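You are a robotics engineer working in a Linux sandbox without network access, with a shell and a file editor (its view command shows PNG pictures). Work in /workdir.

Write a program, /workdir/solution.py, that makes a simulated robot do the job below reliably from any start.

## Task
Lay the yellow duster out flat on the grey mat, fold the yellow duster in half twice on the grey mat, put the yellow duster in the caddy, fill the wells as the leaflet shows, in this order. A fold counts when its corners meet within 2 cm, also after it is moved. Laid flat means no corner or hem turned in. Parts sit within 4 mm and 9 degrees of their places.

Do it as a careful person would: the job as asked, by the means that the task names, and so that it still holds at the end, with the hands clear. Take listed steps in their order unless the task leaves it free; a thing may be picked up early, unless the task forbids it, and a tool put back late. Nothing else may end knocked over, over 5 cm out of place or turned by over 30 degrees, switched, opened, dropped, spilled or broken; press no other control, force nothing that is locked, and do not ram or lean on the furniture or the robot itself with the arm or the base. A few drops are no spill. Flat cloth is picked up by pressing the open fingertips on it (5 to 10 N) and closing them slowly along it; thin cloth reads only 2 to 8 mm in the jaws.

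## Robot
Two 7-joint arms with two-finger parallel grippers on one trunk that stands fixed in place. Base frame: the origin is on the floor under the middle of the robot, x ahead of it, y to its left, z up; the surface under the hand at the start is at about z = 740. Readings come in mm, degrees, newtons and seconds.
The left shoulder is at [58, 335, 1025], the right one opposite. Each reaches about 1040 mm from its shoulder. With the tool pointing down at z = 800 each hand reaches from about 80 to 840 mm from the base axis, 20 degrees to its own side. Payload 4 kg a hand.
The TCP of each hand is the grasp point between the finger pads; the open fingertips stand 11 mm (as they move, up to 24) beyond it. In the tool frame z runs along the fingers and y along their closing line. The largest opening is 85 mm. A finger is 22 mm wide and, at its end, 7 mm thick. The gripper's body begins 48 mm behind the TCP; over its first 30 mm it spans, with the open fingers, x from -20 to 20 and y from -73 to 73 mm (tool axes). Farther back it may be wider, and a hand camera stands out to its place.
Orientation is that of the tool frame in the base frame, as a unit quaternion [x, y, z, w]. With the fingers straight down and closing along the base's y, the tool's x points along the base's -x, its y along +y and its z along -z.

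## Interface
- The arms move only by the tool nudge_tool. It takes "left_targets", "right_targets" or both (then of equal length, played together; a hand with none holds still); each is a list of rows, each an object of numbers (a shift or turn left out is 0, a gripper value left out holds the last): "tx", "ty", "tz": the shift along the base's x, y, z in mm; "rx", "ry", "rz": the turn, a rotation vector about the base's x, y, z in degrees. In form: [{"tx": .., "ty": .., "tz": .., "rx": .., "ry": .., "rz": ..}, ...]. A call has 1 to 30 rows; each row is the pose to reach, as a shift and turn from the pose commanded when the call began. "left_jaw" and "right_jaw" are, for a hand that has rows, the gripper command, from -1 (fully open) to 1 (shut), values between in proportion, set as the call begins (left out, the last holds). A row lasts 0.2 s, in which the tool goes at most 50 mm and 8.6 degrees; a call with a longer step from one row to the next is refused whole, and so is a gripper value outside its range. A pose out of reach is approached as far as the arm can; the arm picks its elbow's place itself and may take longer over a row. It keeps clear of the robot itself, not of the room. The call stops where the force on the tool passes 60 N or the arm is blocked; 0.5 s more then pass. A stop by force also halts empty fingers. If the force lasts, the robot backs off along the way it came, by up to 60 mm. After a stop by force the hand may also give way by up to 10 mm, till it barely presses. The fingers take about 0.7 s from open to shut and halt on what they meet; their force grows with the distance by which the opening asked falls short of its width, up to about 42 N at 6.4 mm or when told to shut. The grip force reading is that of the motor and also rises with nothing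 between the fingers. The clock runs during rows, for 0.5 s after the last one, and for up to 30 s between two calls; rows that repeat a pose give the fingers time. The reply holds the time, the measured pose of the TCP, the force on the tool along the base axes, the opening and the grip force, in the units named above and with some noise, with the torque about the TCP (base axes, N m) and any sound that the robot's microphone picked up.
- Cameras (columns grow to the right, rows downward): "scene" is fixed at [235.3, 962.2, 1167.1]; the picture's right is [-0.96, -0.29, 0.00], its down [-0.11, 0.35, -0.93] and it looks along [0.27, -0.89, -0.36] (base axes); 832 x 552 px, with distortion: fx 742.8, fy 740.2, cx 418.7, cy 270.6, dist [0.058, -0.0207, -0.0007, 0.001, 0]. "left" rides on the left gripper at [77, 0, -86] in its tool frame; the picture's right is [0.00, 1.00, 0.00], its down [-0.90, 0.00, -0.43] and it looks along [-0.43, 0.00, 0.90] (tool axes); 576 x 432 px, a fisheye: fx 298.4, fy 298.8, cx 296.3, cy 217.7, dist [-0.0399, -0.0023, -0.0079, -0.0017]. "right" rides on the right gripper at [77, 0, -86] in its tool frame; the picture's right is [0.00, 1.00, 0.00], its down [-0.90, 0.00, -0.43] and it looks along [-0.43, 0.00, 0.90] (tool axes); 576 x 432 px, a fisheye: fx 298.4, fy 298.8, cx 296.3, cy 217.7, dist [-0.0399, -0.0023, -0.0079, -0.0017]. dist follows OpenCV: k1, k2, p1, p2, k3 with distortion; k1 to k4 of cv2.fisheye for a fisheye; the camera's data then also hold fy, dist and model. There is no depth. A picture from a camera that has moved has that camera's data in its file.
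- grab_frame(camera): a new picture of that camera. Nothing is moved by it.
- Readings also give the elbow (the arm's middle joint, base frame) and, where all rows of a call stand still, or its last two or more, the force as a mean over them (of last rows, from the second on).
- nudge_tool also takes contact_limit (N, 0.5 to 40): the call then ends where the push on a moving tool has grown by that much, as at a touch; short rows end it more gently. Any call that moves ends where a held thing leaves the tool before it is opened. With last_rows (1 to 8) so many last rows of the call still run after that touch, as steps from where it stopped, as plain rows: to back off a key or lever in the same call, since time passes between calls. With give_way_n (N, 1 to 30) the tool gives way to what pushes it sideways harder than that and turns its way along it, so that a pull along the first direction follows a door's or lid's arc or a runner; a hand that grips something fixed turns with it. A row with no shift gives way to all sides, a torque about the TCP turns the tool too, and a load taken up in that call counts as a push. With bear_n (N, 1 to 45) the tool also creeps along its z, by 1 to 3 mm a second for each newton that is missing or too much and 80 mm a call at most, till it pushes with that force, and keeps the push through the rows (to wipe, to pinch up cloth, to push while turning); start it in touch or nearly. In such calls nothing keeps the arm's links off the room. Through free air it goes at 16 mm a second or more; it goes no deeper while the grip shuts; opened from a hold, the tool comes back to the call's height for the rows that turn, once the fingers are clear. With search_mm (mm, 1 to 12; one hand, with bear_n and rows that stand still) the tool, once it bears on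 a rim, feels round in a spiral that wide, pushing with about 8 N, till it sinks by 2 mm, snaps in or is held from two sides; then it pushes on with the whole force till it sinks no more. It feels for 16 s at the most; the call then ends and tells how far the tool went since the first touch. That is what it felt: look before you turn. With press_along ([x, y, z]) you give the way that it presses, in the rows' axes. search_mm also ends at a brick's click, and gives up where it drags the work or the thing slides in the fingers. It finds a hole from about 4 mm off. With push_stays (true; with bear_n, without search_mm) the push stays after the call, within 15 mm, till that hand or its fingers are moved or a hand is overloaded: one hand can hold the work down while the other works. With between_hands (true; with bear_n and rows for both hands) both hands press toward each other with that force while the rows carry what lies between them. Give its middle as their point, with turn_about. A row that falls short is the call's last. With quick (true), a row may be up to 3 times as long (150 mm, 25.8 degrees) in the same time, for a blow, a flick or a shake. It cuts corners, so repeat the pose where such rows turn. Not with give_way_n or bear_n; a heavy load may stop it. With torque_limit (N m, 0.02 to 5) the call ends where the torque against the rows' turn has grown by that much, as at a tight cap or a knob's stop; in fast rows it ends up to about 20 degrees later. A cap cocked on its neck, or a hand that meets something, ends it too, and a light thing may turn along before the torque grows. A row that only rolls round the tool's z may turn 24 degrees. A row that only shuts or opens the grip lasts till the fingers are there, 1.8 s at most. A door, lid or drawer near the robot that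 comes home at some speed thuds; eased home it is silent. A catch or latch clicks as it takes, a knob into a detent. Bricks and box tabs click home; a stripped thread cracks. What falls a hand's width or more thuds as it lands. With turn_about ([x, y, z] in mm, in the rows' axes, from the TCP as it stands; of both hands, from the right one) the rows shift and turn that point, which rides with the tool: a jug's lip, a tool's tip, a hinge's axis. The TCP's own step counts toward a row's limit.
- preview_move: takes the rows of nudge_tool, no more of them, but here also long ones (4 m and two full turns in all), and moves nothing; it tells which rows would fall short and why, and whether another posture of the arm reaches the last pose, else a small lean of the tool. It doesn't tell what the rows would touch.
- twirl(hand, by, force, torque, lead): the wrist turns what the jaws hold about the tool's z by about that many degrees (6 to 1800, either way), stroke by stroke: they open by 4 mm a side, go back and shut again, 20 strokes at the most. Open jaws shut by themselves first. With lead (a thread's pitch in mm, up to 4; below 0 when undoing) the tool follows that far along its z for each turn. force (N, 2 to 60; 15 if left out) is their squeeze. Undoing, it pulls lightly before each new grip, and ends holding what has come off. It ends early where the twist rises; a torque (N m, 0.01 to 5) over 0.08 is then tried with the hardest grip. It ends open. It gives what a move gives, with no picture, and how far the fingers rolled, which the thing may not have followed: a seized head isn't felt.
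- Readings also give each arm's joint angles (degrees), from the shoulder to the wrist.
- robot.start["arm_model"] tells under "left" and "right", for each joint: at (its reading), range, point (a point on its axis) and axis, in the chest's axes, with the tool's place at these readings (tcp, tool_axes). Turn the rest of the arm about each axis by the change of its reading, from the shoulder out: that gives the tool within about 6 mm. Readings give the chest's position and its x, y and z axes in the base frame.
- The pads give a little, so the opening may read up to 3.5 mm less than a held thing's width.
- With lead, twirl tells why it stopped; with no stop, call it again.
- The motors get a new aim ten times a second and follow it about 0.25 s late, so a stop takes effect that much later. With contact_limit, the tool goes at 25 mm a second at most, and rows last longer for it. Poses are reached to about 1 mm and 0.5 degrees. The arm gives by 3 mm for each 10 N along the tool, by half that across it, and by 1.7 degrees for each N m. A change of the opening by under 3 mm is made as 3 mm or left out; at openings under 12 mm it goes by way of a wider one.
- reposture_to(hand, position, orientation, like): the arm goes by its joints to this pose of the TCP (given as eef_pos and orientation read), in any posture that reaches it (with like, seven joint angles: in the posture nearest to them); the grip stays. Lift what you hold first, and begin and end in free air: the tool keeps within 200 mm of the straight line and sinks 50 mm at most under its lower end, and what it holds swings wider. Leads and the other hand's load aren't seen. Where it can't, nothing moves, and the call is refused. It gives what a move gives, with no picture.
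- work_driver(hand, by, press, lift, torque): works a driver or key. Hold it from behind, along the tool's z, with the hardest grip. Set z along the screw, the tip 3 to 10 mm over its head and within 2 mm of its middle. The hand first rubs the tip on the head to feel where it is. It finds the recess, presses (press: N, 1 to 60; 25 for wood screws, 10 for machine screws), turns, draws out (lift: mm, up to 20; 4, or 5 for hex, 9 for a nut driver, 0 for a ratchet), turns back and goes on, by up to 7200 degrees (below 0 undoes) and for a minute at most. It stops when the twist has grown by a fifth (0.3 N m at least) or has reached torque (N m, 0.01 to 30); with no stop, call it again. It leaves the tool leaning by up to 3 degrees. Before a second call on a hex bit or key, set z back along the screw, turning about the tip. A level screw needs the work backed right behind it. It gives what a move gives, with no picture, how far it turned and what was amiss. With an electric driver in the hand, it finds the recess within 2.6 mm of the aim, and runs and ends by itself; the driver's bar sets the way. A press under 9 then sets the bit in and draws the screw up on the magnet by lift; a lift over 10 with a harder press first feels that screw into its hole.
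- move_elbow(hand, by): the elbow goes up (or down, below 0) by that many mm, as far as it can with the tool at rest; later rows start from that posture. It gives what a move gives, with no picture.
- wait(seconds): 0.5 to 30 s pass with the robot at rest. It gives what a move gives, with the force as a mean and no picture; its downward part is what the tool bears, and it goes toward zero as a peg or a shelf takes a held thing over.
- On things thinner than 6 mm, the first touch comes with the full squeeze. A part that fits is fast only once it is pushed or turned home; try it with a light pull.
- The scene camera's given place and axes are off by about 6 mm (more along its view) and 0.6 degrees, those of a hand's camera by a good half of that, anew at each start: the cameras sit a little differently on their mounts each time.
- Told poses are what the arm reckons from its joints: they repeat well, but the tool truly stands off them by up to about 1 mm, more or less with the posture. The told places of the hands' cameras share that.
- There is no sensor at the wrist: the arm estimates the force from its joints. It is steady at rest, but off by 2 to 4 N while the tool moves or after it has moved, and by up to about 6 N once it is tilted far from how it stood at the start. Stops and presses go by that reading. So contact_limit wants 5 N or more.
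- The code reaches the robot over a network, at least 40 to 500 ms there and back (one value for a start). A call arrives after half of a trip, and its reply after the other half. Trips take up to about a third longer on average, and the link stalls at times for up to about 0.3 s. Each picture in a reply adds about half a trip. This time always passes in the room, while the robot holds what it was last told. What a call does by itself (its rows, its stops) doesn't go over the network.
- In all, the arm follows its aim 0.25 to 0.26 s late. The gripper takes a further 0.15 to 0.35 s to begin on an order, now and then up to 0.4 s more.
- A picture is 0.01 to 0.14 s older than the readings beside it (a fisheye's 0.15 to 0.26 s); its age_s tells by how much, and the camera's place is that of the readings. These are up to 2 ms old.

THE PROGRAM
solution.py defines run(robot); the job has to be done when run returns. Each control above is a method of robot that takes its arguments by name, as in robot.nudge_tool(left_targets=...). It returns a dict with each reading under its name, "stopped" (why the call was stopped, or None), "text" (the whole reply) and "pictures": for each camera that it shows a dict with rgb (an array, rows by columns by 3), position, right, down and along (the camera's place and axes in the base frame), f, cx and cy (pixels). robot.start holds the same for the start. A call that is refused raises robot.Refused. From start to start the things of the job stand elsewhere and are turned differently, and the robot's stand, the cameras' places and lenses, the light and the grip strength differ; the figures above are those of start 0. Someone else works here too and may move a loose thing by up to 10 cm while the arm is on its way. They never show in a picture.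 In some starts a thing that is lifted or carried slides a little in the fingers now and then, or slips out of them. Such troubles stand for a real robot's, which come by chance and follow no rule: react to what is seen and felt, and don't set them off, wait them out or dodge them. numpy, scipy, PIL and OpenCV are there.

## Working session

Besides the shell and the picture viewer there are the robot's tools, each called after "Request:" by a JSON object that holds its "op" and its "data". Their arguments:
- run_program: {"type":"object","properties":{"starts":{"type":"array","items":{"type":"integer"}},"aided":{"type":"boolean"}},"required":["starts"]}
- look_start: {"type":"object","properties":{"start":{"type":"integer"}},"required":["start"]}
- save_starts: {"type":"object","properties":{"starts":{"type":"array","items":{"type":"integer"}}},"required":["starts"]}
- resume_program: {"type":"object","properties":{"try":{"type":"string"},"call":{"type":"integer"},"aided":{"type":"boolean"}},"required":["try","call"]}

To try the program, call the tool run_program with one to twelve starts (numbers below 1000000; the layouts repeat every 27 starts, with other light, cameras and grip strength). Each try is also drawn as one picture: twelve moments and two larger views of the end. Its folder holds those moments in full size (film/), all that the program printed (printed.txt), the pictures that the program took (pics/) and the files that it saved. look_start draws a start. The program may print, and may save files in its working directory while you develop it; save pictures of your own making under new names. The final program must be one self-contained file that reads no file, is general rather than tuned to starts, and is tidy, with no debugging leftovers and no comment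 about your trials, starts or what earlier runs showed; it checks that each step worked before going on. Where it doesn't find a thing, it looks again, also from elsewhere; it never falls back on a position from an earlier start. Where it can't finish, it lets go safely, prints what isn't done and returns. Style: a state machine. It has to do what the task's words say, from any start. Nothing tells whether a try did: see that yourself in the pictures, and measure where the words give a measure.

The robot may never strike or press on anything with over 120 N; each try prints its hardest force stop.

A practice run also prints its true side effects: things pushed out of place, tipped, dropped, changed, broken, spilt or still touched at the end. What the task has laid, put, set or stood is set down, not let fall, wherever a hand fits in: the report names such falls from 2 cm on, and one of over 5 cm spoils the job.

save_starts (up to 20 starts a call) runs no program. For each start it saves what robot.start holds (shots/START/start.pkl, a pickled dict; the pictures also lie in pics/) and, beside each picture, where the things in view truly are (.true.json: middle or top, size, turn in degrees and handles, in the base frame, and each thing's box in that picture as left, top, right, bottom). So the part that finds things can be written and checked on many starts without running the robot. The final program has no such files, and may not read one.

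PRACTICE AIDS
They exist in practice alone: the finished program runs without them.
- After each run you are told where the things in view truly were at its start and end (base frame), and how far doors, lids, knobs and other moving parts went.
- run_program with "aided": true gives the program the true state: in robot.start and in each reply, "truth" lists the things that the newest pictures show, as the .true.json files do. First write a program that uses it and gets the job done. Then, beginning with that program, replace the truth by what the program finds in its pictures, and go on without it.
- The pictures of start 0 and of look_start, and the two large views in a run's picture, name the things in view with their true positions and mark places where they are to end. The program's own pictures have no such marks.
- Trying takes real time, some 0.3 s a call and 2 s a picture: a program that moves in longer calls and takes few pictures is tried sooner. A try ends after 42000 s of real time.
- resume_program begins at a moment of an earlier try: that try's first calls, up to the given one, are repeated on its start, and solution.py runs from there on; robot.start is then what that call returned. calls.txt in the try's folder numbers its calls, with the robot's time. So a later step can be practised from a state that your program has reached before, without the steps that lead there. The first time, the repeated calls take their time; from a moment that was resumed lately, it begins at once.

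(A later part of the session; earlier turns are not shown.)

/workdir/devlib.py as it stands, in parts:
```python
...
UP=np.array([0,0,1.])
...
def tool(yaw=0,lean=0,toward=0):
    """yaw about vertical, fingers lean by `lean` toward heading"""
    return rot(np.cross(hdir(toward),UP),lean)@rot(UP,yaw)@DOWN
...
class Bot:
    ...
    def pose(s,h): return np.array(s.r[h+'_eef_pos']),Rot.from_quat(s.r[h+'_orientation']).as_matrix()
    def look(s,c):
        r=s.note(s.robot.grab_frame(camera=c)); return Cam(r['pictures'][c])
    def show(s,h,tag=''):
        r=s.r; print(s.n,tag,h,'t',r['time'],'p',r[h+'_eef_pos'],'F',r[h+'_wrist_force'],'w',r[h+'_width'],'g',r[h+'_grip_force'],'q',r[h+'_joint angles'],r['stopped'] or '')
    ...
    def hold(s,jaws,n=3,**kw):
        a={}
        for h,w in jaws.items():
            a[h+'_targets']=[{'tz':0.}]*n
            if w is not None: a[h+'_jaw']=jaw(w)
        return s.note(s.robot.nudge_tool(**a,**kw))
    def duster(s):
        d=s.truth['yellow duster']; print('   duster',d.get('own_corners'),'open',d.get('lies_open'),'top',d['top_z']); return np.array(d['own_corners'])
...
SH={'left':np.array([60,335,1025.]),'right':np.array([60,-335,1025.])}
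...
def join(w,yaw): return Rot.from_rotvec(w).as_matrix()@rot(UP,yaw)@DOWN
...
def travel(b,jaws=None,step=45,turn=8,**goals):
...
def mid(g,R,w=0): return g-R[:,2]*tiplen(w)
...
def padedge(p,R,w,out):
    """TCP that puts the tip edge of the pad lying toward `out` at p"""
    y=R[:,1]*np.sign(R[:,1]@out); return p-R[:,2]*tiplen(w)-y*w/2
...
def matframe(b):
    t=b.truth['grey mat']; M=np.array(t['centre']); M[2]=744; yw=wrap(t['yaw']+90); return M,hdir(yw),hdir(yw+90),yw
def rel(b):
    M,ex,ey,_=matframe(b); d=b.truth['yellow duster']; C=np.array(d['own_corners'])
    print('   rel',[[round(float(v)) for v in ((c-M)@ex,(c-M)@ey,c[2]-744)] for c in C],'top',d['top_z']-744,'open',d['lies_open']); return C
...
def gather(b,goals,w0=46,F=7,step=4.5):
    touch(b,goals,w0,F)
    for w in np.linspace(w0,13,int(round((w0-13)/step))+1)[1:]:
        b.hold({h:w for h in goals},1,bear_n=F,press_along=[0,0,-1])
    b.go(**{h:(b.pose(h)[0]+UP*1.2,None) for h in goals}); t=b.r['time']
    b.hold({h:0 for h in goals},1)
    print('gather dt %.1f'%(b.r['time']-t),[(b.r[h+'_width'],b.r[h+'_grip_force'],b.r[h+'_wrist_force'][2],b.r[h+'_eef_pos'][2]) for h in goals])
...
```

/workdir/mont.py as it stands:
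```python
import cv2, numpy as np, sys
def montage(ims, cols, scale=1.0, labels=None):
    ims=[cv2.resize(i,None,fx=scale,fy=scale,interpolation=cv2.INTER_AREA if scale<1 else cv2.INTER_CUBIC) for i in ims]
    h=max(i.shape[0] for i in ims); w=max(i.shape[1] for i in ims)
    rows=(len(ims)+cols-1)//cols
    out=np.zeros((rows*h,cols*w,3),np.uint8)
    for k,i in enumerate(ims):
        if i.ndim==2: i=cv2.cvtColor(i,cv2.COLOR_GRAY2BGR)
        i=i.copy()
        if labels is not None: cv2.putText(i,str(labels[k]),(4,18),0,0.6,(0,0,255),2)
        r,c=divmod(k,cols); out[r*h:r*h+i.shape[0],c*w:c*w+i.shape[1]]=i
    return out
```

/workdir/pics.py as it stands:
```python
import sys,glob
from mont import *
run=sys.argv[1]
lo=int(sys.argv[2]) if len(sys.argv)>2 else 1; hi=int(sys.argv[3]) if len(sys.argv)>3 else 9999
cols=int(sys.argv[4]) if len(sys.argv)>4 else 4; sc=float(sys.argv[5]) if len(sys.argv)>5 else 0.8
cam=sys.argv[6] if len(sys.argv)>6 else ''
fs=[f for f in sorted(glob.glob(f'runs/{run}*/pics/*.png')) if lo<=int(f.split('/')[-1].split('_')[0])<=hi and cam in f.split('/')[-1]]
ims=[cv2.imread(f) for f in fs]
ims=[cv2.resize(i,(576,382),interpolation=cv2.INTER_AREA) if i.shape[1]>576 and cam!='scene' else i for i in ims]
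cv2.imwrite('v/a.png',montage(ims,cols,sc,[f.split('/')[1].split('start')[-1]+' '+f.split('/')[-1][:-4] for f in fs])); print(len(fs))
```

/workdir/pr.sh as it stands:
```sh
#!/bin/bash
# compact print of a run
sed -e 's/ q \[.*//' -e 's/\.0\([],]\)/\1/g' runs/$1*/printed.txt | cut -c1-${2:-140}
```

View /workdir/v/a.png

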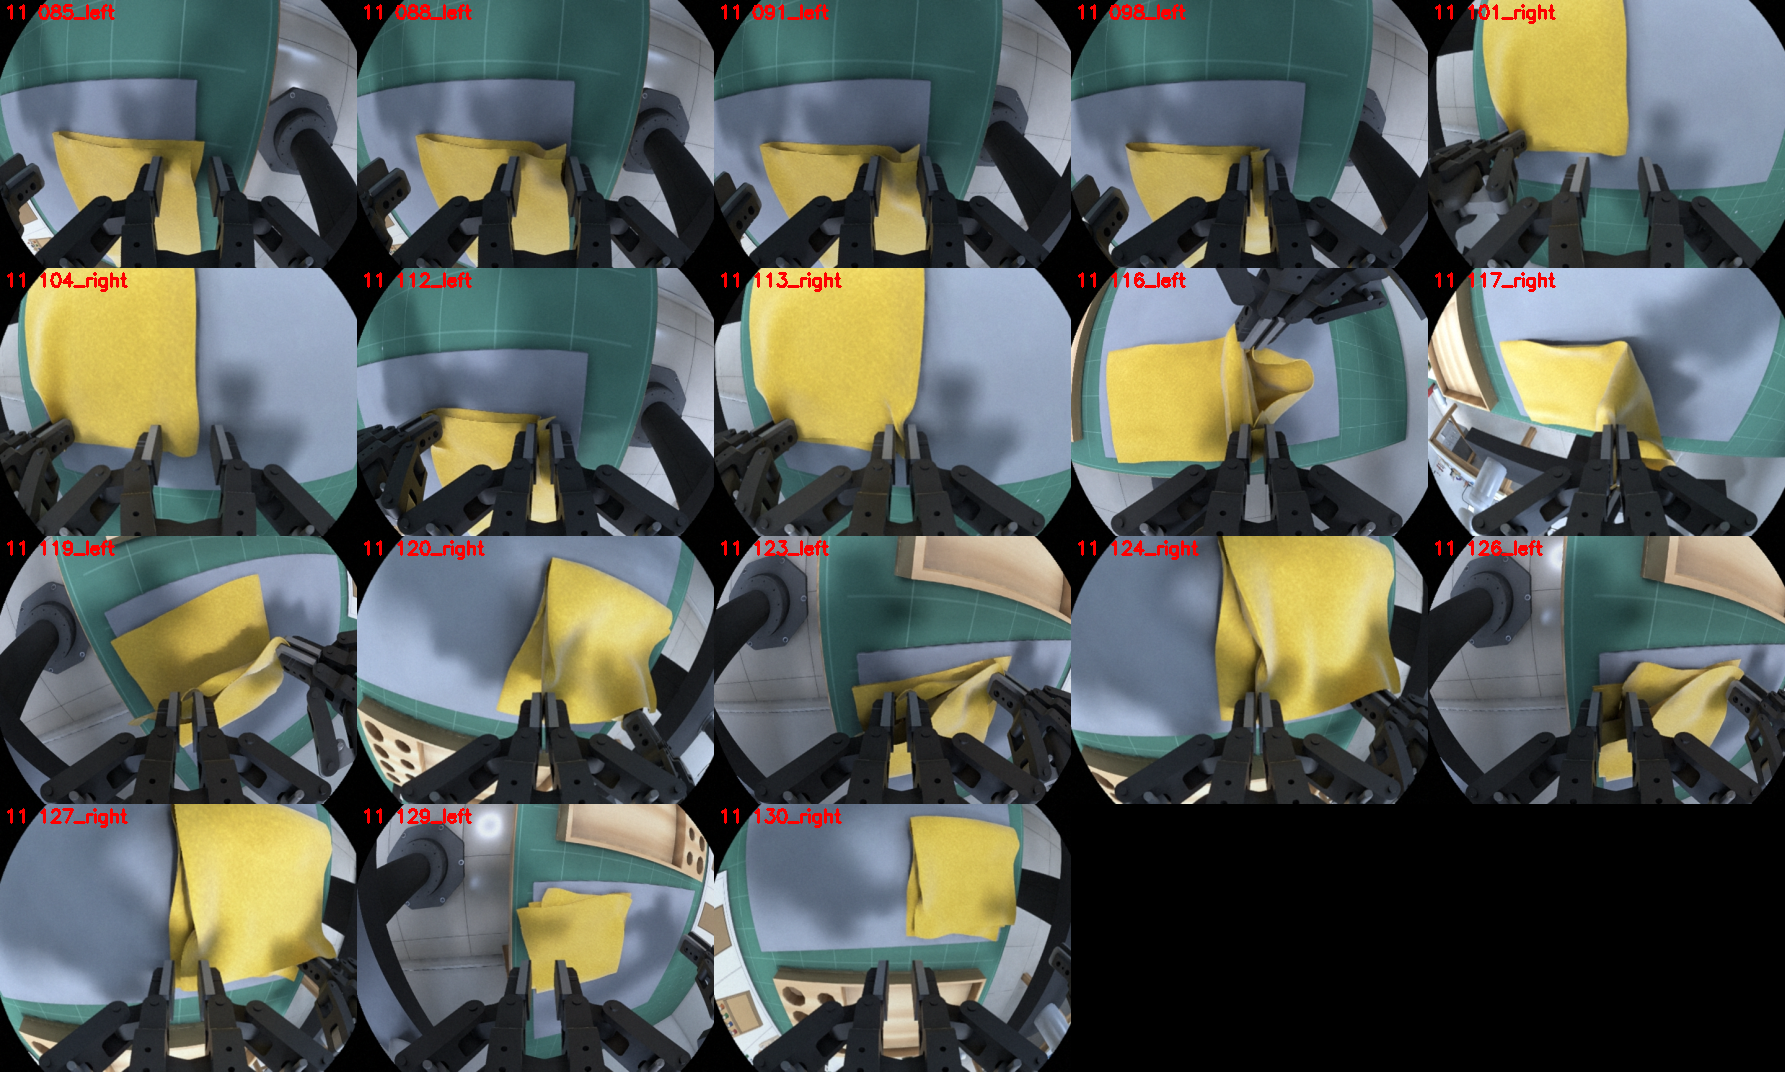

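```bash
cd /workdir; cat >> devlib.py <<'EOF'
def frame(b):
    M,ex,ey,yw=matframe(b)
    return M,ex,ey,(lambda x,y,z=0: M+ex*x+ey*y+UP*z),(lambda yaw,lx,ly: join(np.radians(-lx*ey+ly*ex),yw+yaw))
def lowedge(p,R,w,out):
    """TCP that puts the outer pad's edge over p with the finger's lowest point at p's height"""
    q=padedge(p,R,w,out); y=R[:,1]*np.sign(R[:,1]@out)
    return q+UP*(max(0,-7*y[2])+11*abs(R[2,0]))
EOF
cat > solution.py <<'EOF'
import sys; sys.path.insert(0,'/workdir')
from devlib import *
def run(robot):
    b=Bot(robot); b.hold({'left':None},1); b.look('left')
    M,ex,ey,yw=matframe(b); C=rel(b)
    D=lambda v: dict(zip(SH,v)); sg=D((1,-1))
    R=lambda h,l=0: tool(yw+180-90*sg[h],l,yw+180)
    g=D(((C[1]+C[2])/2-ey*16,(C[0]+C[3])/2+ey*16))
    for h in SH: g[h][2]=745
    travel(b,**{h:(g[h]+UP*120,R(h)) for h in SH})
    gather(b,{h:(g[h],R(h)) for h in SH}); b.hold({h:0 for h in SH},1); b.look('left'); b.look('right'); rel(b)
    assert min(b.r[h+'_width'] for h in SH)>1.8
    half=np.linalg.norm(g['left']-g['right'])/2; xs=-185+140; L=136; y0=-31
    at=lambda h,x,z,l=0: (mid(M+ex*x+ey*(sg[h]*half+y0)+UP*z,R(h,l)),R(h,l))
    b.go(**{h:[(b.pose(h)[0]+UP*100,None),at(h,xs-L-50,L+25,10)] for h in SH},step=20)
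    b.go(**{h:[at(h,xs-L-40,L-12,10),at(h,xs-L+30,L-54,10)] for h in SH},step=10); b.look('left'); b.look('right'); rel(b)
    b.go(**{h:[at(h,xs-45,28,10),at(h,xs-25,10,10)] for h in SH},step=10); b.look('left'); b.look('right'); C=rel(b)
    x=D((xs-25,xs-25)); K=D(((1,2),(0,3)))
    for k in range(2):
        for h in SH: x[h]+=max(0,-186-np.mean([(C[i]-M)@ex for i in K[h]]))*.9
        b.go(**{h:at(h,x[h],8,10) for h in SH},step=4); b.look('left'); C=rel(b)
    b.go(**{h:at(h,x[h]+6,6,10) for h in SH},jaws={h:16 for h in SH},step=4)
    b.go(**{h:[at(h,x[h]+30,8,10),at(h,x[h]+35,80,5)] for h in SH},step=10)
    b.look('left'); b.look('right'); C=rel(b)
    M,ex,ey,P,T=frame(b)
    X=D((-167,-62)); yaw=D((0,180)); mu=D((18,0)); lam=D((8,10)); W=D((56,44))
    def at(y,z,w=None): 
        return {h:(lowedge(P(X[h],-180+y,z-4),T(yaw[h],mu[h],lam[h]),W[h] if w is None else w,-ey),T(yaw[h],mu[h],lam[h])) for h in SH}
    travel(b,right=at(-13,120)['right'],jaws={'right':44})
    travel(b,**at(-13,50),jaws=W); b.go(**at(-13,-.3),step=8)
    for h in SH: b.show(h); b.look(h)
    b.go(**at(-1,-.3),step=1.5)
    b.go(**{h:[at(2,4)[h],at(16,16)[h]] for h in SH},step=1.5); b.look('left'); b.look('right'); rel(b)
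    for w in (36,24,12,0):
        b.go(**at(18,15,w),step=3,jaws={h:w for h in SH})
    b.hold({h:0 for h in SH},1)
    for h in SH: b.show(h); b.look(h)
    C=rel(b)
    def at(y,z,ly,m): return {h:(mid(P(X[h],y,z),T(yaw[h],m*(h=='left'),ly)),T(yaw[h],m*(h=='left'),ly)) for h in SH}
    def go(*S,**k):
        b.go(**{h:[s[h] for s in S] for h in SH},**{'step':12,'turn':5,**k}); b.look('left'); b.look('right'); rel(b)
        for h in SH: b.show(h)
    yt=((C[1]+C[2])/2-M)@ey
    go(at(-140,55,0,18),at(-90,90,-5,18),at(-30,100,-10,18))
    go(at(30,85,-10,18),at(yt-45,50,-15,18),at(yt-17,22,-20,18),at(yt-12,11,-20,18))
    go(at(yt-2,12,-20,18),jaws={h:24 for h in SH},step=4)
    go(at(yt+12,22,-20,18),at(yt+20,100,-10,10))
EOF
```

```text
(no output)
```

Request:
{"op": "resume_program", "data": {"try": "013_start11", "call": 23, "aided": true}}

```text
start 11: the program ran to its end; ended at 124 s after 61 calls; force stops 0; side effects: none; picture: runs/063_start11/film.png
truly, at the start (base frame, mm): yellow duster middle [735.0, -456.0, 741.0], its own corners [[940.0, -536.0, 741.0], [815.0, -261.0, 742.0], [538.0, -385.0, 741.0], [680.0, -540.0, 749.0]], 98% lying open; grey mat top [595.0, -100.0, 744.0], turned -86.0 degrees; caddy top [531.0, 220.0, 746.0], turned -90.0 degrees; caddy middle [580.0, 220.0, 755.0], turned -90.0 degrees; silver paint bottle middle [399.0, 395.0, 755.0], turned -94.0 degrees; gold paint bottle middle [690.0, 477.0, 783.0], turned -159.0 degrees; black paint bottle middle [715.0, 368.0, 783.0], turned -123.0 degrees; white glue bottle middle [648.0, 558.0, 757.0], turned -7.0 degrees; red paint dauber middle [423.0, 445.0, 770.0], turned -60.0 degrees; blue paint dauber middle [628.0, 443.0, 776.0], turned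 170.0 degrees; green paint dauber middle [520.0, 338.0, 769.0], turned 103.0 degrees; orange paint dauber middle [580.0, 337.0, 770.0], turned 56.0 degrees; grey mat middle [595.0, -100.0, 742.0], turned -86.0 degrees; bottle board middle [595.0, 422.0, 743.0], turned -93.0 degrees
truly, at the end (base frame, mm): yellow duster middle [479.0, -63.0, 748.0], its own corners [[403.0, -1.0, 755.0], [402.0, 0.0, 745.0], [399.0, 5.0, 745.0], [413.0, 1.0, 755.0]], 28% lying open; grey mat top [595.0, -100.0, 744.0], turned -86.0 degrees; caddy top [531.0, 220.0, 746.0], turned -90.0 degrees; caddy middle [580.0, 220.0, 755.0], turned -90.0 degrees; silver paint bottle middle [399.0, 395.0, 755.0], turned -94.0 degrees; gold paint bottle middle [690.0, 477.0, 783.0], turned -159.0 degrees; black paint bottle middle [715.0, 368.0, 783.0], turned -123.0 degrees; white glue bottle middle [648.0, 558.0, 757.0], turned -7.0 degrees; red paint dauber middle [423.0, 445.0, 770.0], turned -60.0 degrees; blue paint dauber middle [628.0, 443.0, 776.0], turned 170.0 degrees; green paint dauber middle [520.0, 338.0, 769.0], turned 103.0 degrees; orange paint dauber middle [580.0, 337.0, 770.0], turned 56.0 degrees; grey mat middle [595.0, -100.0, 742.0], turned -86.0 degrees; caddy leaflet middle [908.0, 171.0, 873.0], turned -87.0 degrees; bottle board middle [595.0, 422.0, 743.0], turned -93.0 degrees
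.0 open 0.92
   rel [[-228, -191, -3], [-216, 108, -32], [-217, 118, -34], [-234, -176, -17]] top 97.0 open 0.33
   rel [[-198, -191, -3], [-200, 111, -3], [-203, 119, -3], [-199, -179, -3]] top 25.0 open 0.5
   rel [[-190, -188, 0], [-187, 112, 1], [-190, 121, 1], [-188, -177, 1]] top 22.0 open 0.52
   rel [[-189, -188, 0], [-185, 113, 1], [-188, 120, 1], [-187, -176, 1]] top 23.0 open 0.52
   rel [[-187, -188, 1], [-186, 113, 1], [-187, 119, 1], [-181, -178, 2]] top 15.0 open 0.53
36  left t 93.1 p [433.0, -279.9, 766.1] F [0.7, -0.6, 3.9] w 56.1 g 0.1 q [64.7, 76.7, -10.7, 25.8, 30.2, 81.0, 103.1] 
37  right t 93.1 p [544.3, -279.1, 766.1] F [0.1, -0.4, -0.6] w 44.1 g 0.0 q [-1.1, 45.2, -1.2, 97.7, -14.4, 38.8, 15.6] 
   rel [[-185, -162, 19], [-185, 113, 1], [-187, 119, 1], [-177, -158, 23]] top 23.0 open 0.51
47  left t 108.4 p [432.3, -277.2, 782.8] F [1.9, 0.3, 0.9] w 1.2 g 39.0 q [64.5, 74.9, -10.7, 26.8, 30.1, 81.8, 103.2] 
48  right t 108.4 p [545.2, -269.9, 779.8] F [-0.1, -0.6, -2.1] w 2.1 g 38.4 q [-0.2, 43.9, -1.1, 97.0, -14.4, 40.8, 14.0] 
   rel [[-184, -163, 17], [-185, 113, 1], [-187, 118, 2], [-174, -162, 18]] top 19.0 open 0.51
   rel [[-183, -29, 101], [-186, 113, 1], [-187, 118, 2], [-173, -30, 102]] top 107.0 open 0.35
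52  left t 113.3 p [423.1, -137.9, 867.6] F [1.5, -0.4, 1.1] w 1.2 g 38.9 q [49.8, 38.5, -13.1, 91.9, 33.9, 37.5, 92.0] 
52  right t 113.3 p [534.9, -129.2, 868.1] F [0.4, 0.7, -3.0] w 2.1 g 39.4 q [36.2, 40.5, 13.6, 83.4, 0.8, 60.5, -21.8] 
   rel [[-183, 105, 11], [-186, 113, 1], [-187, 118, 2], [-173, 104, 13]] top 28.0 open 0.26
55  left t 118.2 p [413.6, -1.7, 776.9] F [1.2, -0.9, 3.5] w 1.2 g 38.4 q [54.2, 38.7, 16.1, 126.4, 43.0, -15.1, 87.7] 
55  right t 118.2 p [525.3, 6.2, 777.7] F [1.0, 1.2, 0.1] w 2.1 g 38.5 q [50.5, 61.2, 15.6, 60.4, 2.3, 71.9, -38.2] 
   rel [[-185, 112, 11], [-186, 113, 1], [-188, 118, 1], [-175, 113, 11]] top 23.0 open 0.28
58  left t 120.3 p [412.3, 10.8, 776.6] F [1.6, -0.5, 0.4] w 24.3 g 0.0 q [53.7, 38.4, 17.2, 128.1, 43.1, -16.8, 88.8] 
58  right t 120.3 p [524.6, 17.7, 778.3] F [0.6, -1.7, -1.0] w 24.0 g 0.1 q [51.0, 62.1, 15.4, 58.1, 2.1, 73.5, -38.8] 
   rel [[-185, 112, 11], [-186, 113, 1], [-188, 118, 1], [-175, 113, 11]] top 23.0 open 0.28
61  left t 123.6 p [414.5, 27.0, 867.4] F [1.8, 0.7, 0.0] w 24.3 g 0.0 q [12.9, 31.8, -38.5, 111.7, 37.8, 33.6, 101.1] 
61  right t 123.6 p [523.2, 35.1, 868.7] F [1.6, 0.5, -2.2] w 24.0 g 0.1 q [48.4, 51.4, 13.7, 60.6, -2.2, 74.5, -34.4]
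```

```bash
cd /workdir; bash pr.sh 063 | head -22; python pics.py 063_start11 66 999 5 0.62
```

```text
   rel [[148, -158, 1], [151, 144, 2], [-145, 157, 1], [-151, -140, 1]] top 5.0 open 1.0
gather dt 1.6 [(2.1, 38.8, 5.1, 769.1), (2.1, 38.5, 4.6, 769.3)]
   rel [[131, -161, 1], [139, 140, 2], [-133, 154, 1], [-131, -144, 1]] top 16.0 open 0.92
   rel [[-228, -191, -3], [-216, 108, -32], [-217, 118, -34], [-234, -176, -17]] top 97.0 open 0.33
   rel [[-198, -191, -3], [-200, 111, -3], [-203, 119, -3], [-199, -179, -3]] top 25.0 open 0.5
   rel [[-190, -188, 0], [-187, 112, 1], [-190, 121, 1], [-188, -177, 1]] top 22.0 open 0.52
   rel [[-189, -188, 0], [-185, 113, 1], [-188, 120, 1], [-187, -176, 1]] top 23.0 open 0.52
   rel [[-187, -188, 1], [-186, 113, 1], [-187, 119, 1], [-181, -178, 2]] top 15.0 open 0.53
36  left t 93.1 p [433, -279.9, 766.1] F [0.7, -0.6, 3.9] w 56.1 g 0.1
37  right t 93.1 p [544.3, -279.1, 766.1] F [0.1, -0.4, -0.6] w 44.1 g 0.0
   rel [[-185, -162, 19], [-185, 113, 1], [-187, 119, 1], [-177, -158, 23]] top 23.0 open 0.51
47  left t 108.4 p [432.3, -277.2, 782.8] F [1.9, 0.3, 0.9] w 1.2 g 39.0
48  right t 108.4 p [545.2, -269.9, 779.8] F [-0.1, -0.6, -2.1] w 2.1 g 38.4
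   rel [[-184, -163, 17], [-185, 113, 1], [-187, 118, 2], [-174, -162, 18]] top 19.0 open 0.51
   rel [[-183, -29, 101], [-186, 113, 1], [-187, 118, 2], [-173, -30, 102]] top 107.0 open 0.35
52  left t 113.3 p [423.1, -137.9, 867.6] F [1.5, -0.4, 1.1] w 1.2 g 38.9
52  right t 113.3 p [534.9, -129.2, 868.1] F [0.4, 0.7, -3] w 2.1 g 39.4
   rel [[-183, 105, 11], [-186, 113, 1], [-187, 118, 2], [-173, 104, 13]] top 28.0 open 0.26
55  left t 118.2 p [413.6, -1.7, 776.9] F [1.2, -0.9, 3.5] w 1.2 g 38.4
55  right t 118.2 p [525.3, 6.2, 777.7] F [1, 1.2, 0.1] w 2.1 g 38.5
   rel [[-185, 112, 11], [-186, 113, 1], [-188, 118, 1], [-175, 113, 11]] top 23.0 open 0.28
58  left t 120.3 p [412.3, 10.8, 776.6] F [1.6, -0.5, 0.4] w 24.3 g 0.0
17
```

View /workdir/v/a.png

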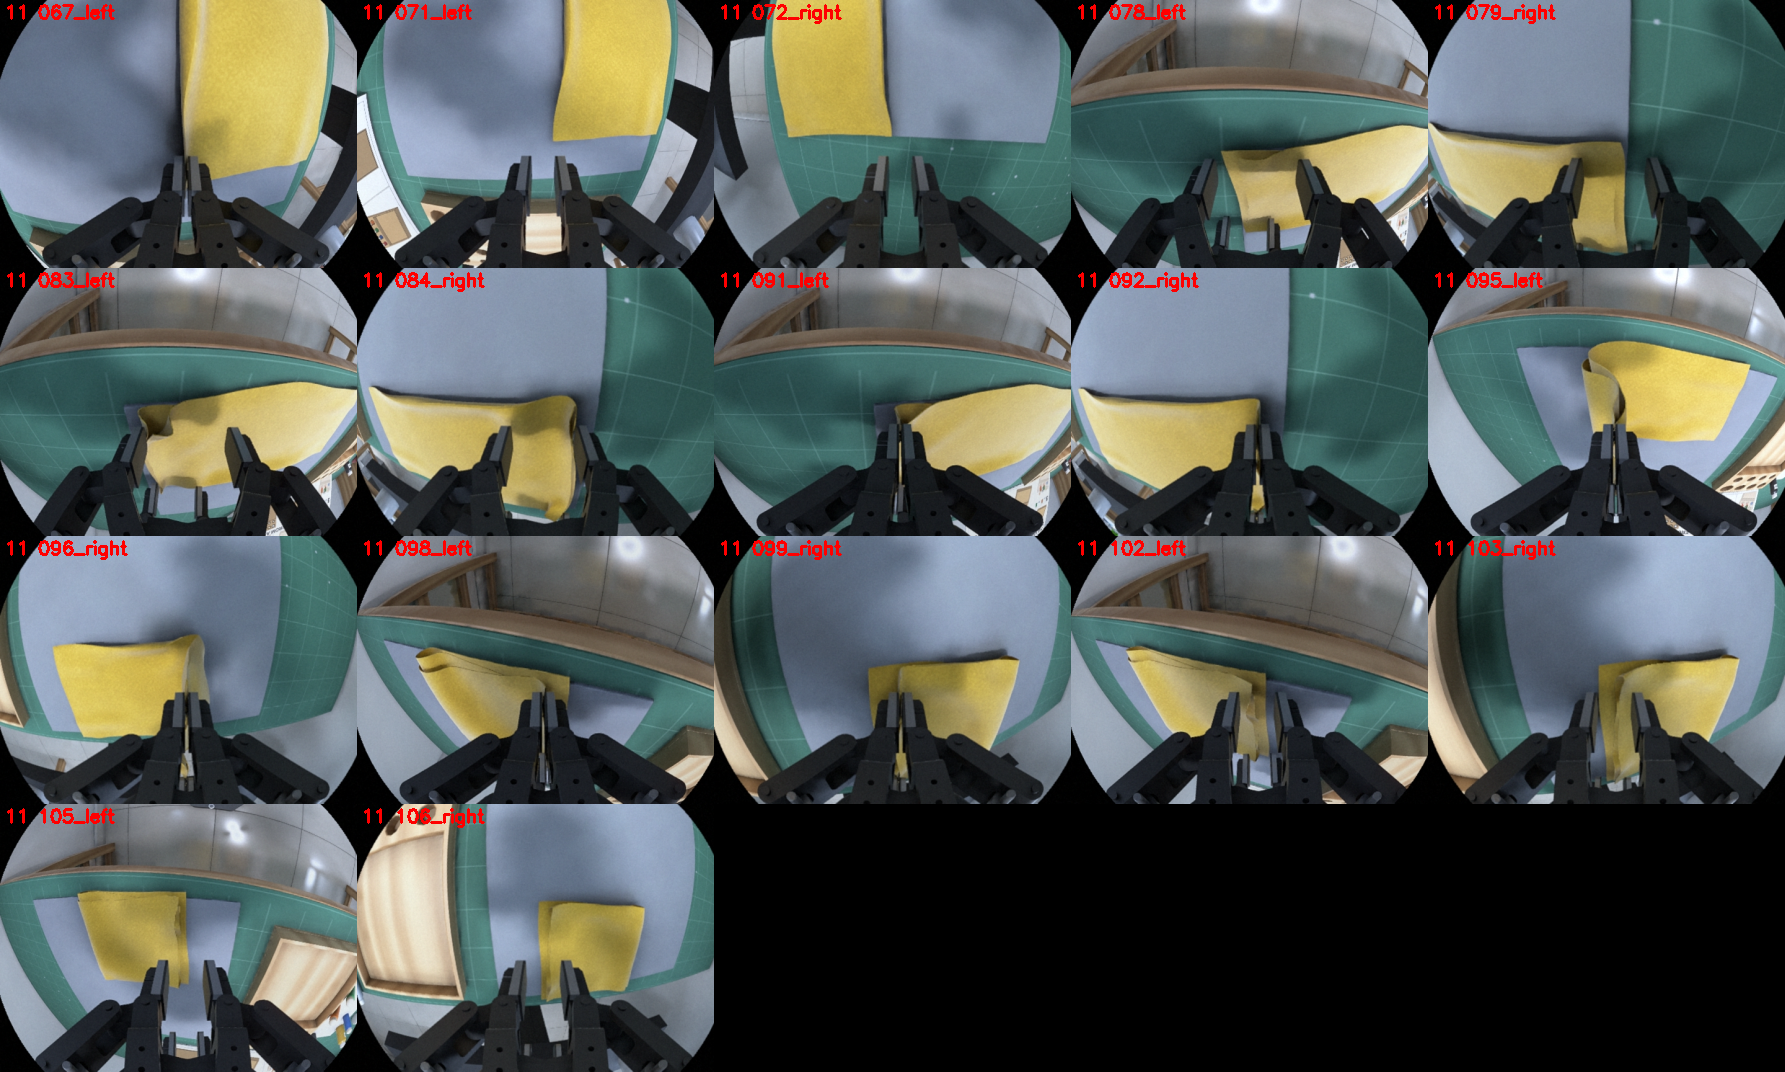

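```bash
cd /workdir; tail -1 runs/063_start11/calls.txt; cat > solution.py <<'EOF'
import sys; sys.path.insert(0,'/workdir')
from devlib import *
H=('left',)
def run(robot):
    b=Bot(robot); b.hold({'left':None},1); b.look('left')
    M,ex,ey,P,T=frame(b); C=rel(b)
    D=lambda v: dict(zip(SH,v))
    Y=D((113-24,-10)); yaw=D((270,90)); ly=D((-2,2))
    def at(x,z,w=44,l=10): 
        return {h:(lowedge(P(-180+x,Y[h],z-4),T(yaw[h],l,ly[h]),w,-ex),T(yaw[h],l,ly[h])) for h in H}
    travel(b,right=(P(-100,-200,200),T(180,0,0)))
    travel(b,**at(-14,90),jaws={h:44 for h in H}); b.go(**at(-14,-.3),step=8)
    for h in H: b.show(h); b.look(h)
    b.go(**at(-1,-.3),step=1.5)
    b.go(**{h:[at(2,4)[h],at(12,13)[h]] for h in H},step=1.5); b.look('left'); rel(b)
    b.go(**{h:[at(22,15)[h]] for h in H},step=1.5); b.look('left'); rel(b)
    for w,z,l in ((32,14,6),(20,12,2),(12,11,0),(0,11,0)):
        b.go(**at(22,z,w,l),step=3,turn=3,jaws={h:w for h in H})
    b.hold({h:0 for h in H},1)
    for h in H: b.show(h); b.look(h)
    C=rel(b)
    def go(*S,**k):
        b.go(**{h:[s[h] for s in S] for h in H},**{'step':12,'turn':5,**k}); b.look('left'); b.look('scene'); b.duster()
        for h in H: b.show(h)
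    at=lambda x,z: {h:(mid(P(x,Y[h],z),T(yaw[h],0,ly[h])),T(yaw[h],0,ly[h])) for h in H}
    go(at(-145,60),at(-100,130),at(-90,190))
    B=np.array([531,220,746.])
    def at(x,z,l=0): return {h:(mid(B+[x,Y[h]-40,z],T(yaw[h]-4,l,ly[h])),T(yaw[h]-4,l,ly[h])) for h in H}
    go(at(85,190),at(85,130),step=20)
    go(at(60,105),at(10,65,5))
    go(at(-35,25,8),at(-45,12,8))
    go(at(-53,12,8),jaws={h:18 for h in H},step=4)
    go(at(-64,18,5),at(-64,120,5))
EOF
```

```text
84 124.2 s grab_frame
```

Request:
{"op": "resume_program", "data": {"try": "063_start11", "call": 84, "aided": true}}

```text
start 11: the program ran to its end; ended at 179 s after 36 calls; force stops 0; side effects: none; picture: runs/064_start11/film.png
truly, at the start (base frame, mm): yellow duster middle [735.0, -456.0, 741.0], its own corners [[940.0, -536.0, 741.0], [815.0, -261.0, 742.0], [538.0, -385.0, 741.0], [680.0, -540.0, 749.0]], 98% lying open; grey mat top [595.0, -100.0, 744.0], turned -86.0 degrees; caddy top [531.0, 220.0, 746.0], turned -90.0 degrees; caddy middle [580.0, 220.0, 755.0], turned -90.0 degrees; silver paint bottle middle [399.0, 395.0, 755.0], turned -94.0 degrees; gold paint bottle middle [690.0, 477.0, 783.0], turned -159.0 degrees; black paint bottle middle [715.0, 368.0, 783.0], turned -123.0 degrees; white glue bottle middle [648.0, 558.0, 757.0], turned -7.0 degrees; red paint dauber middle [423.0, 445.0, 770.0], turned -60.0 degrees; blue paint dauber middle [628.0, 443.0, 776.0], turned 170.0 degrees; green paint dauber middle [520.0, 338.0, 769.0], turned 103.0 degrees; orange paint dauber middle [580.0, 337.0, 770.0], turned 56.0 degrees; grey mat middle [595.0, -100.0, 742.0], turned -86.0 degrees; bottle board middle [595.0, 422.0, 743.0], turned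 -93.0 degrees
truly, at the end (base frame, mm): yellow duster middle [544.0, 239.0, 755.0], its own corners [[470.0, 289.0, 764.0], [469.0, 288.0, 747.0], [468.0, 292.0, 749.0], [470.0, 291.0, 751.0]], 22% lying open; grey mat top [595.0, -100.0, 744.0], turned -86.0 degrees; caddy top [531.0, 220.0, 746.0], turned -90.0 degrees; caddy middle [580.0, 220.0, 755.0], turned -90.0 degrees; silver paint bottle middle [399.0, 395.0, 755.0], turned -94.0 degrees; gold paint bottle middle [690.0, 477.0, 783.0], turned -159.0 degrees; black paint bottle middle [715.0, 368.0, 783.0], turned -123.0 degrees; white glue bottle middle [648.0, 558.0, 757.0], turned -7.0 degrees; red paint dauber middle [423.0, 445.0, 770.0], turned -60.0 degrees; blue paint dauber middle [628.0, 443.0, 776.0], turned 170.0 degrees; green paint dauber middle [520.0, 338.0, 769.0], turned 103.0 degrees; orange paint dauber middle [580.0, 337.0, 770.0], turned 56.0 degrees; bottle board middle [595.0, 422.0, 743.0], turned -93.0 degrees; grey mat middle [595.0, -100.0, 742.0], turned -86.0 degrees
   rel [[-185, 112, 11], [-186, 113, 1], [-188, 118, 1], [-175, 113, 11]] top 23.0 open 0.28
6  left t 140.3 p [412.1, -22.1, 766.5] F [1.8, -1.1, 2.3] w 44.4 g 0.1 q [69.5, 45.6, 31.2, 105.4, -32.4, 29.2, -114.0] 
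   rel [[-168, 113, 31], [-173, 110, 19], [-168, 116, 22], [-167, 115, 19]] top 31.0 open 0.26
   rel [[-130, 107, 28], [-156, 109, 22], [-149, 114, 23], [-147, 111, 23]] top 28.0 open 0.26
17  left t 155.7 p [431.1, -21.7, 775.7] F [2.7, -0.2, 2.0] w 3.6 g 7.9 q [60.0, 47.4, 28.6, 94.8, -32.0, 44.9, -110.2] 
   rel [[-157, 109, 16], [-159, 110, 15], [-158, 114, 18], [-158, 112, 20]] top 27.0 open 0.25
   duster [[499.0, 3.0, 942.0], [496.0, 4.0, 941.0], [496.0, 8.0, 943.0], [497.0, 6.0, 945.0]] open 0.11 top 953.0
21  left t 160.6 p [498.7, -16.2, 958.0] F [1.2, -0.4, -0.5] w 3.6 g 7.8 q [55.9, 39.4, 35.6, 71.7, -24.3, 74.8, -115.0] 
   duster [[617.0, 289.0, 884.0], [615.0, 290.0, 883.0], [615.0, 294.0, 886.0], [615.0, 292.0, 888.0]] open 0.12 top 895.0
24  left t 165.9 p [615.8, 269.3, 899.9] F [1.9, -0.3, 0.7] w 3.6 g 7.6 q [22.8, 43.2, 33.4, 75.8, -26.0, 68.3, -76.8] 
   duster [[542.0, 289.0, 820.0], [539.0, 291.0, 819.0], [540.0, 295.0, 821.0], [540.0, 292.0, 823.0]] open 0.17 top 831.0
27  left t 169.2 p [538.4, 269.7, 835.2] F [3.6, -0.3, 1.5] w 3.6 g 7.3 q [27.0, 36.8, 31.1, 103.0, -29.5, 42.7, -70.4] 
   duster [[487.0, 290.0, 766.0], [485.0, 291.0, 765.0], [485.0, 295.0, 768.0], [485.0, 292.0, 770.0]] open 0.21 top 783.0
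30  left t 172.3 p [483.4, 270.2, 781.8] F [1.4, -0.1, 2.2] w 3.6 g 7.7 q [23.6, 36.3, 22.5, 118.8, -37.7, 23.0, -61.6] 
   duster [[479.0, 288.0, 769.0], [469.0, 288.0, 747.0], [468.0, 292.0, 750.0], [470.0, 291.0, 755.0]] open 0.22 top 779.0
33  left t 174.4 p [474.7, 268.5, 782.3] F [1.4, 0.7, 1.4] w 17.7 g 0.1 q [23.8, 35.6, 22.1, 120.4, -38.1, 21.9, -61.3] 
   duster [[470.0, 289.0, 764.0], [469.0, 288.0, 747.0], [468.0, 292.0, 749.0], [470.0, 291.0, 751.0]] open 0.22 top 779.0
36  left t 177.9 p [464.1, 270.3, 890.2] F [1.8, -1.1, 0.5] w 17.7 g 0.0 q [36.6, 24.0, 38.6, 113.9, -23.4, 43.7, -74.6]
```

```bash
cd /workdir; bash pr.sh 064 | head -12; python pics.py 064_start11 109 999 5 0.62
```

```text
   rel [[-185, 112, 11], [-186, 113, 1], [-188, 118, 1], [-175, 113, 11]] top 23.0 open 0.28
6  left t 140.3 p [412.1, -22.1, 766.5] F [1.8, -1.1, 2.3] w 44.4 g 0.1
   rel [[-168, 113, 31], [-173, 110, 19], [-168, 116, 22], [-167, 115, 19]] top 31.0 open 0.26
   rel [[-130, 107, 28], [-156, 109, 22], [-149, 114, 23], [-147, 111, 23]] top 28.0 open 0.26
17  left t 155.7 p [431.1, -21.7, 775.7] F [2.7, -0.2, 2] w 3.6 g 7.9
   rel [[-157, 109, 16], [-159, 110, 15], [-158, 114, 18], [-158, 112, 20]] top 27.0 open 0.25
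   duster [[499, 3, 942], [496, 4, 941], [496, 8, 943], [497, 6, 945]] open 0.11 top 953.0
21  left t 160.6 p [498.7, -16.2, 958] F [1.2, -0.4, -0.5] w 3.6 g 7.8
   duster [[617, 289, 884], [615, 290, 883], [615, 294, 886], [615, 292, 888]] open 0.12 top 895.0
24  left t 165.9 p [615.8, 269.3, 899.9] F [1.9, -0.3, 0.7] w 3.6 g 7.6
   duster [[542, 289, 820], [539, 291, 819], [540, 295, 821], [540, 292, 823]] open 0.17 top 831.0
27  left t 169.2 p [538.4, 269.7, 835.2] F [3.6, -0.3, 1.5] w 3.6 g 7.3
17
```

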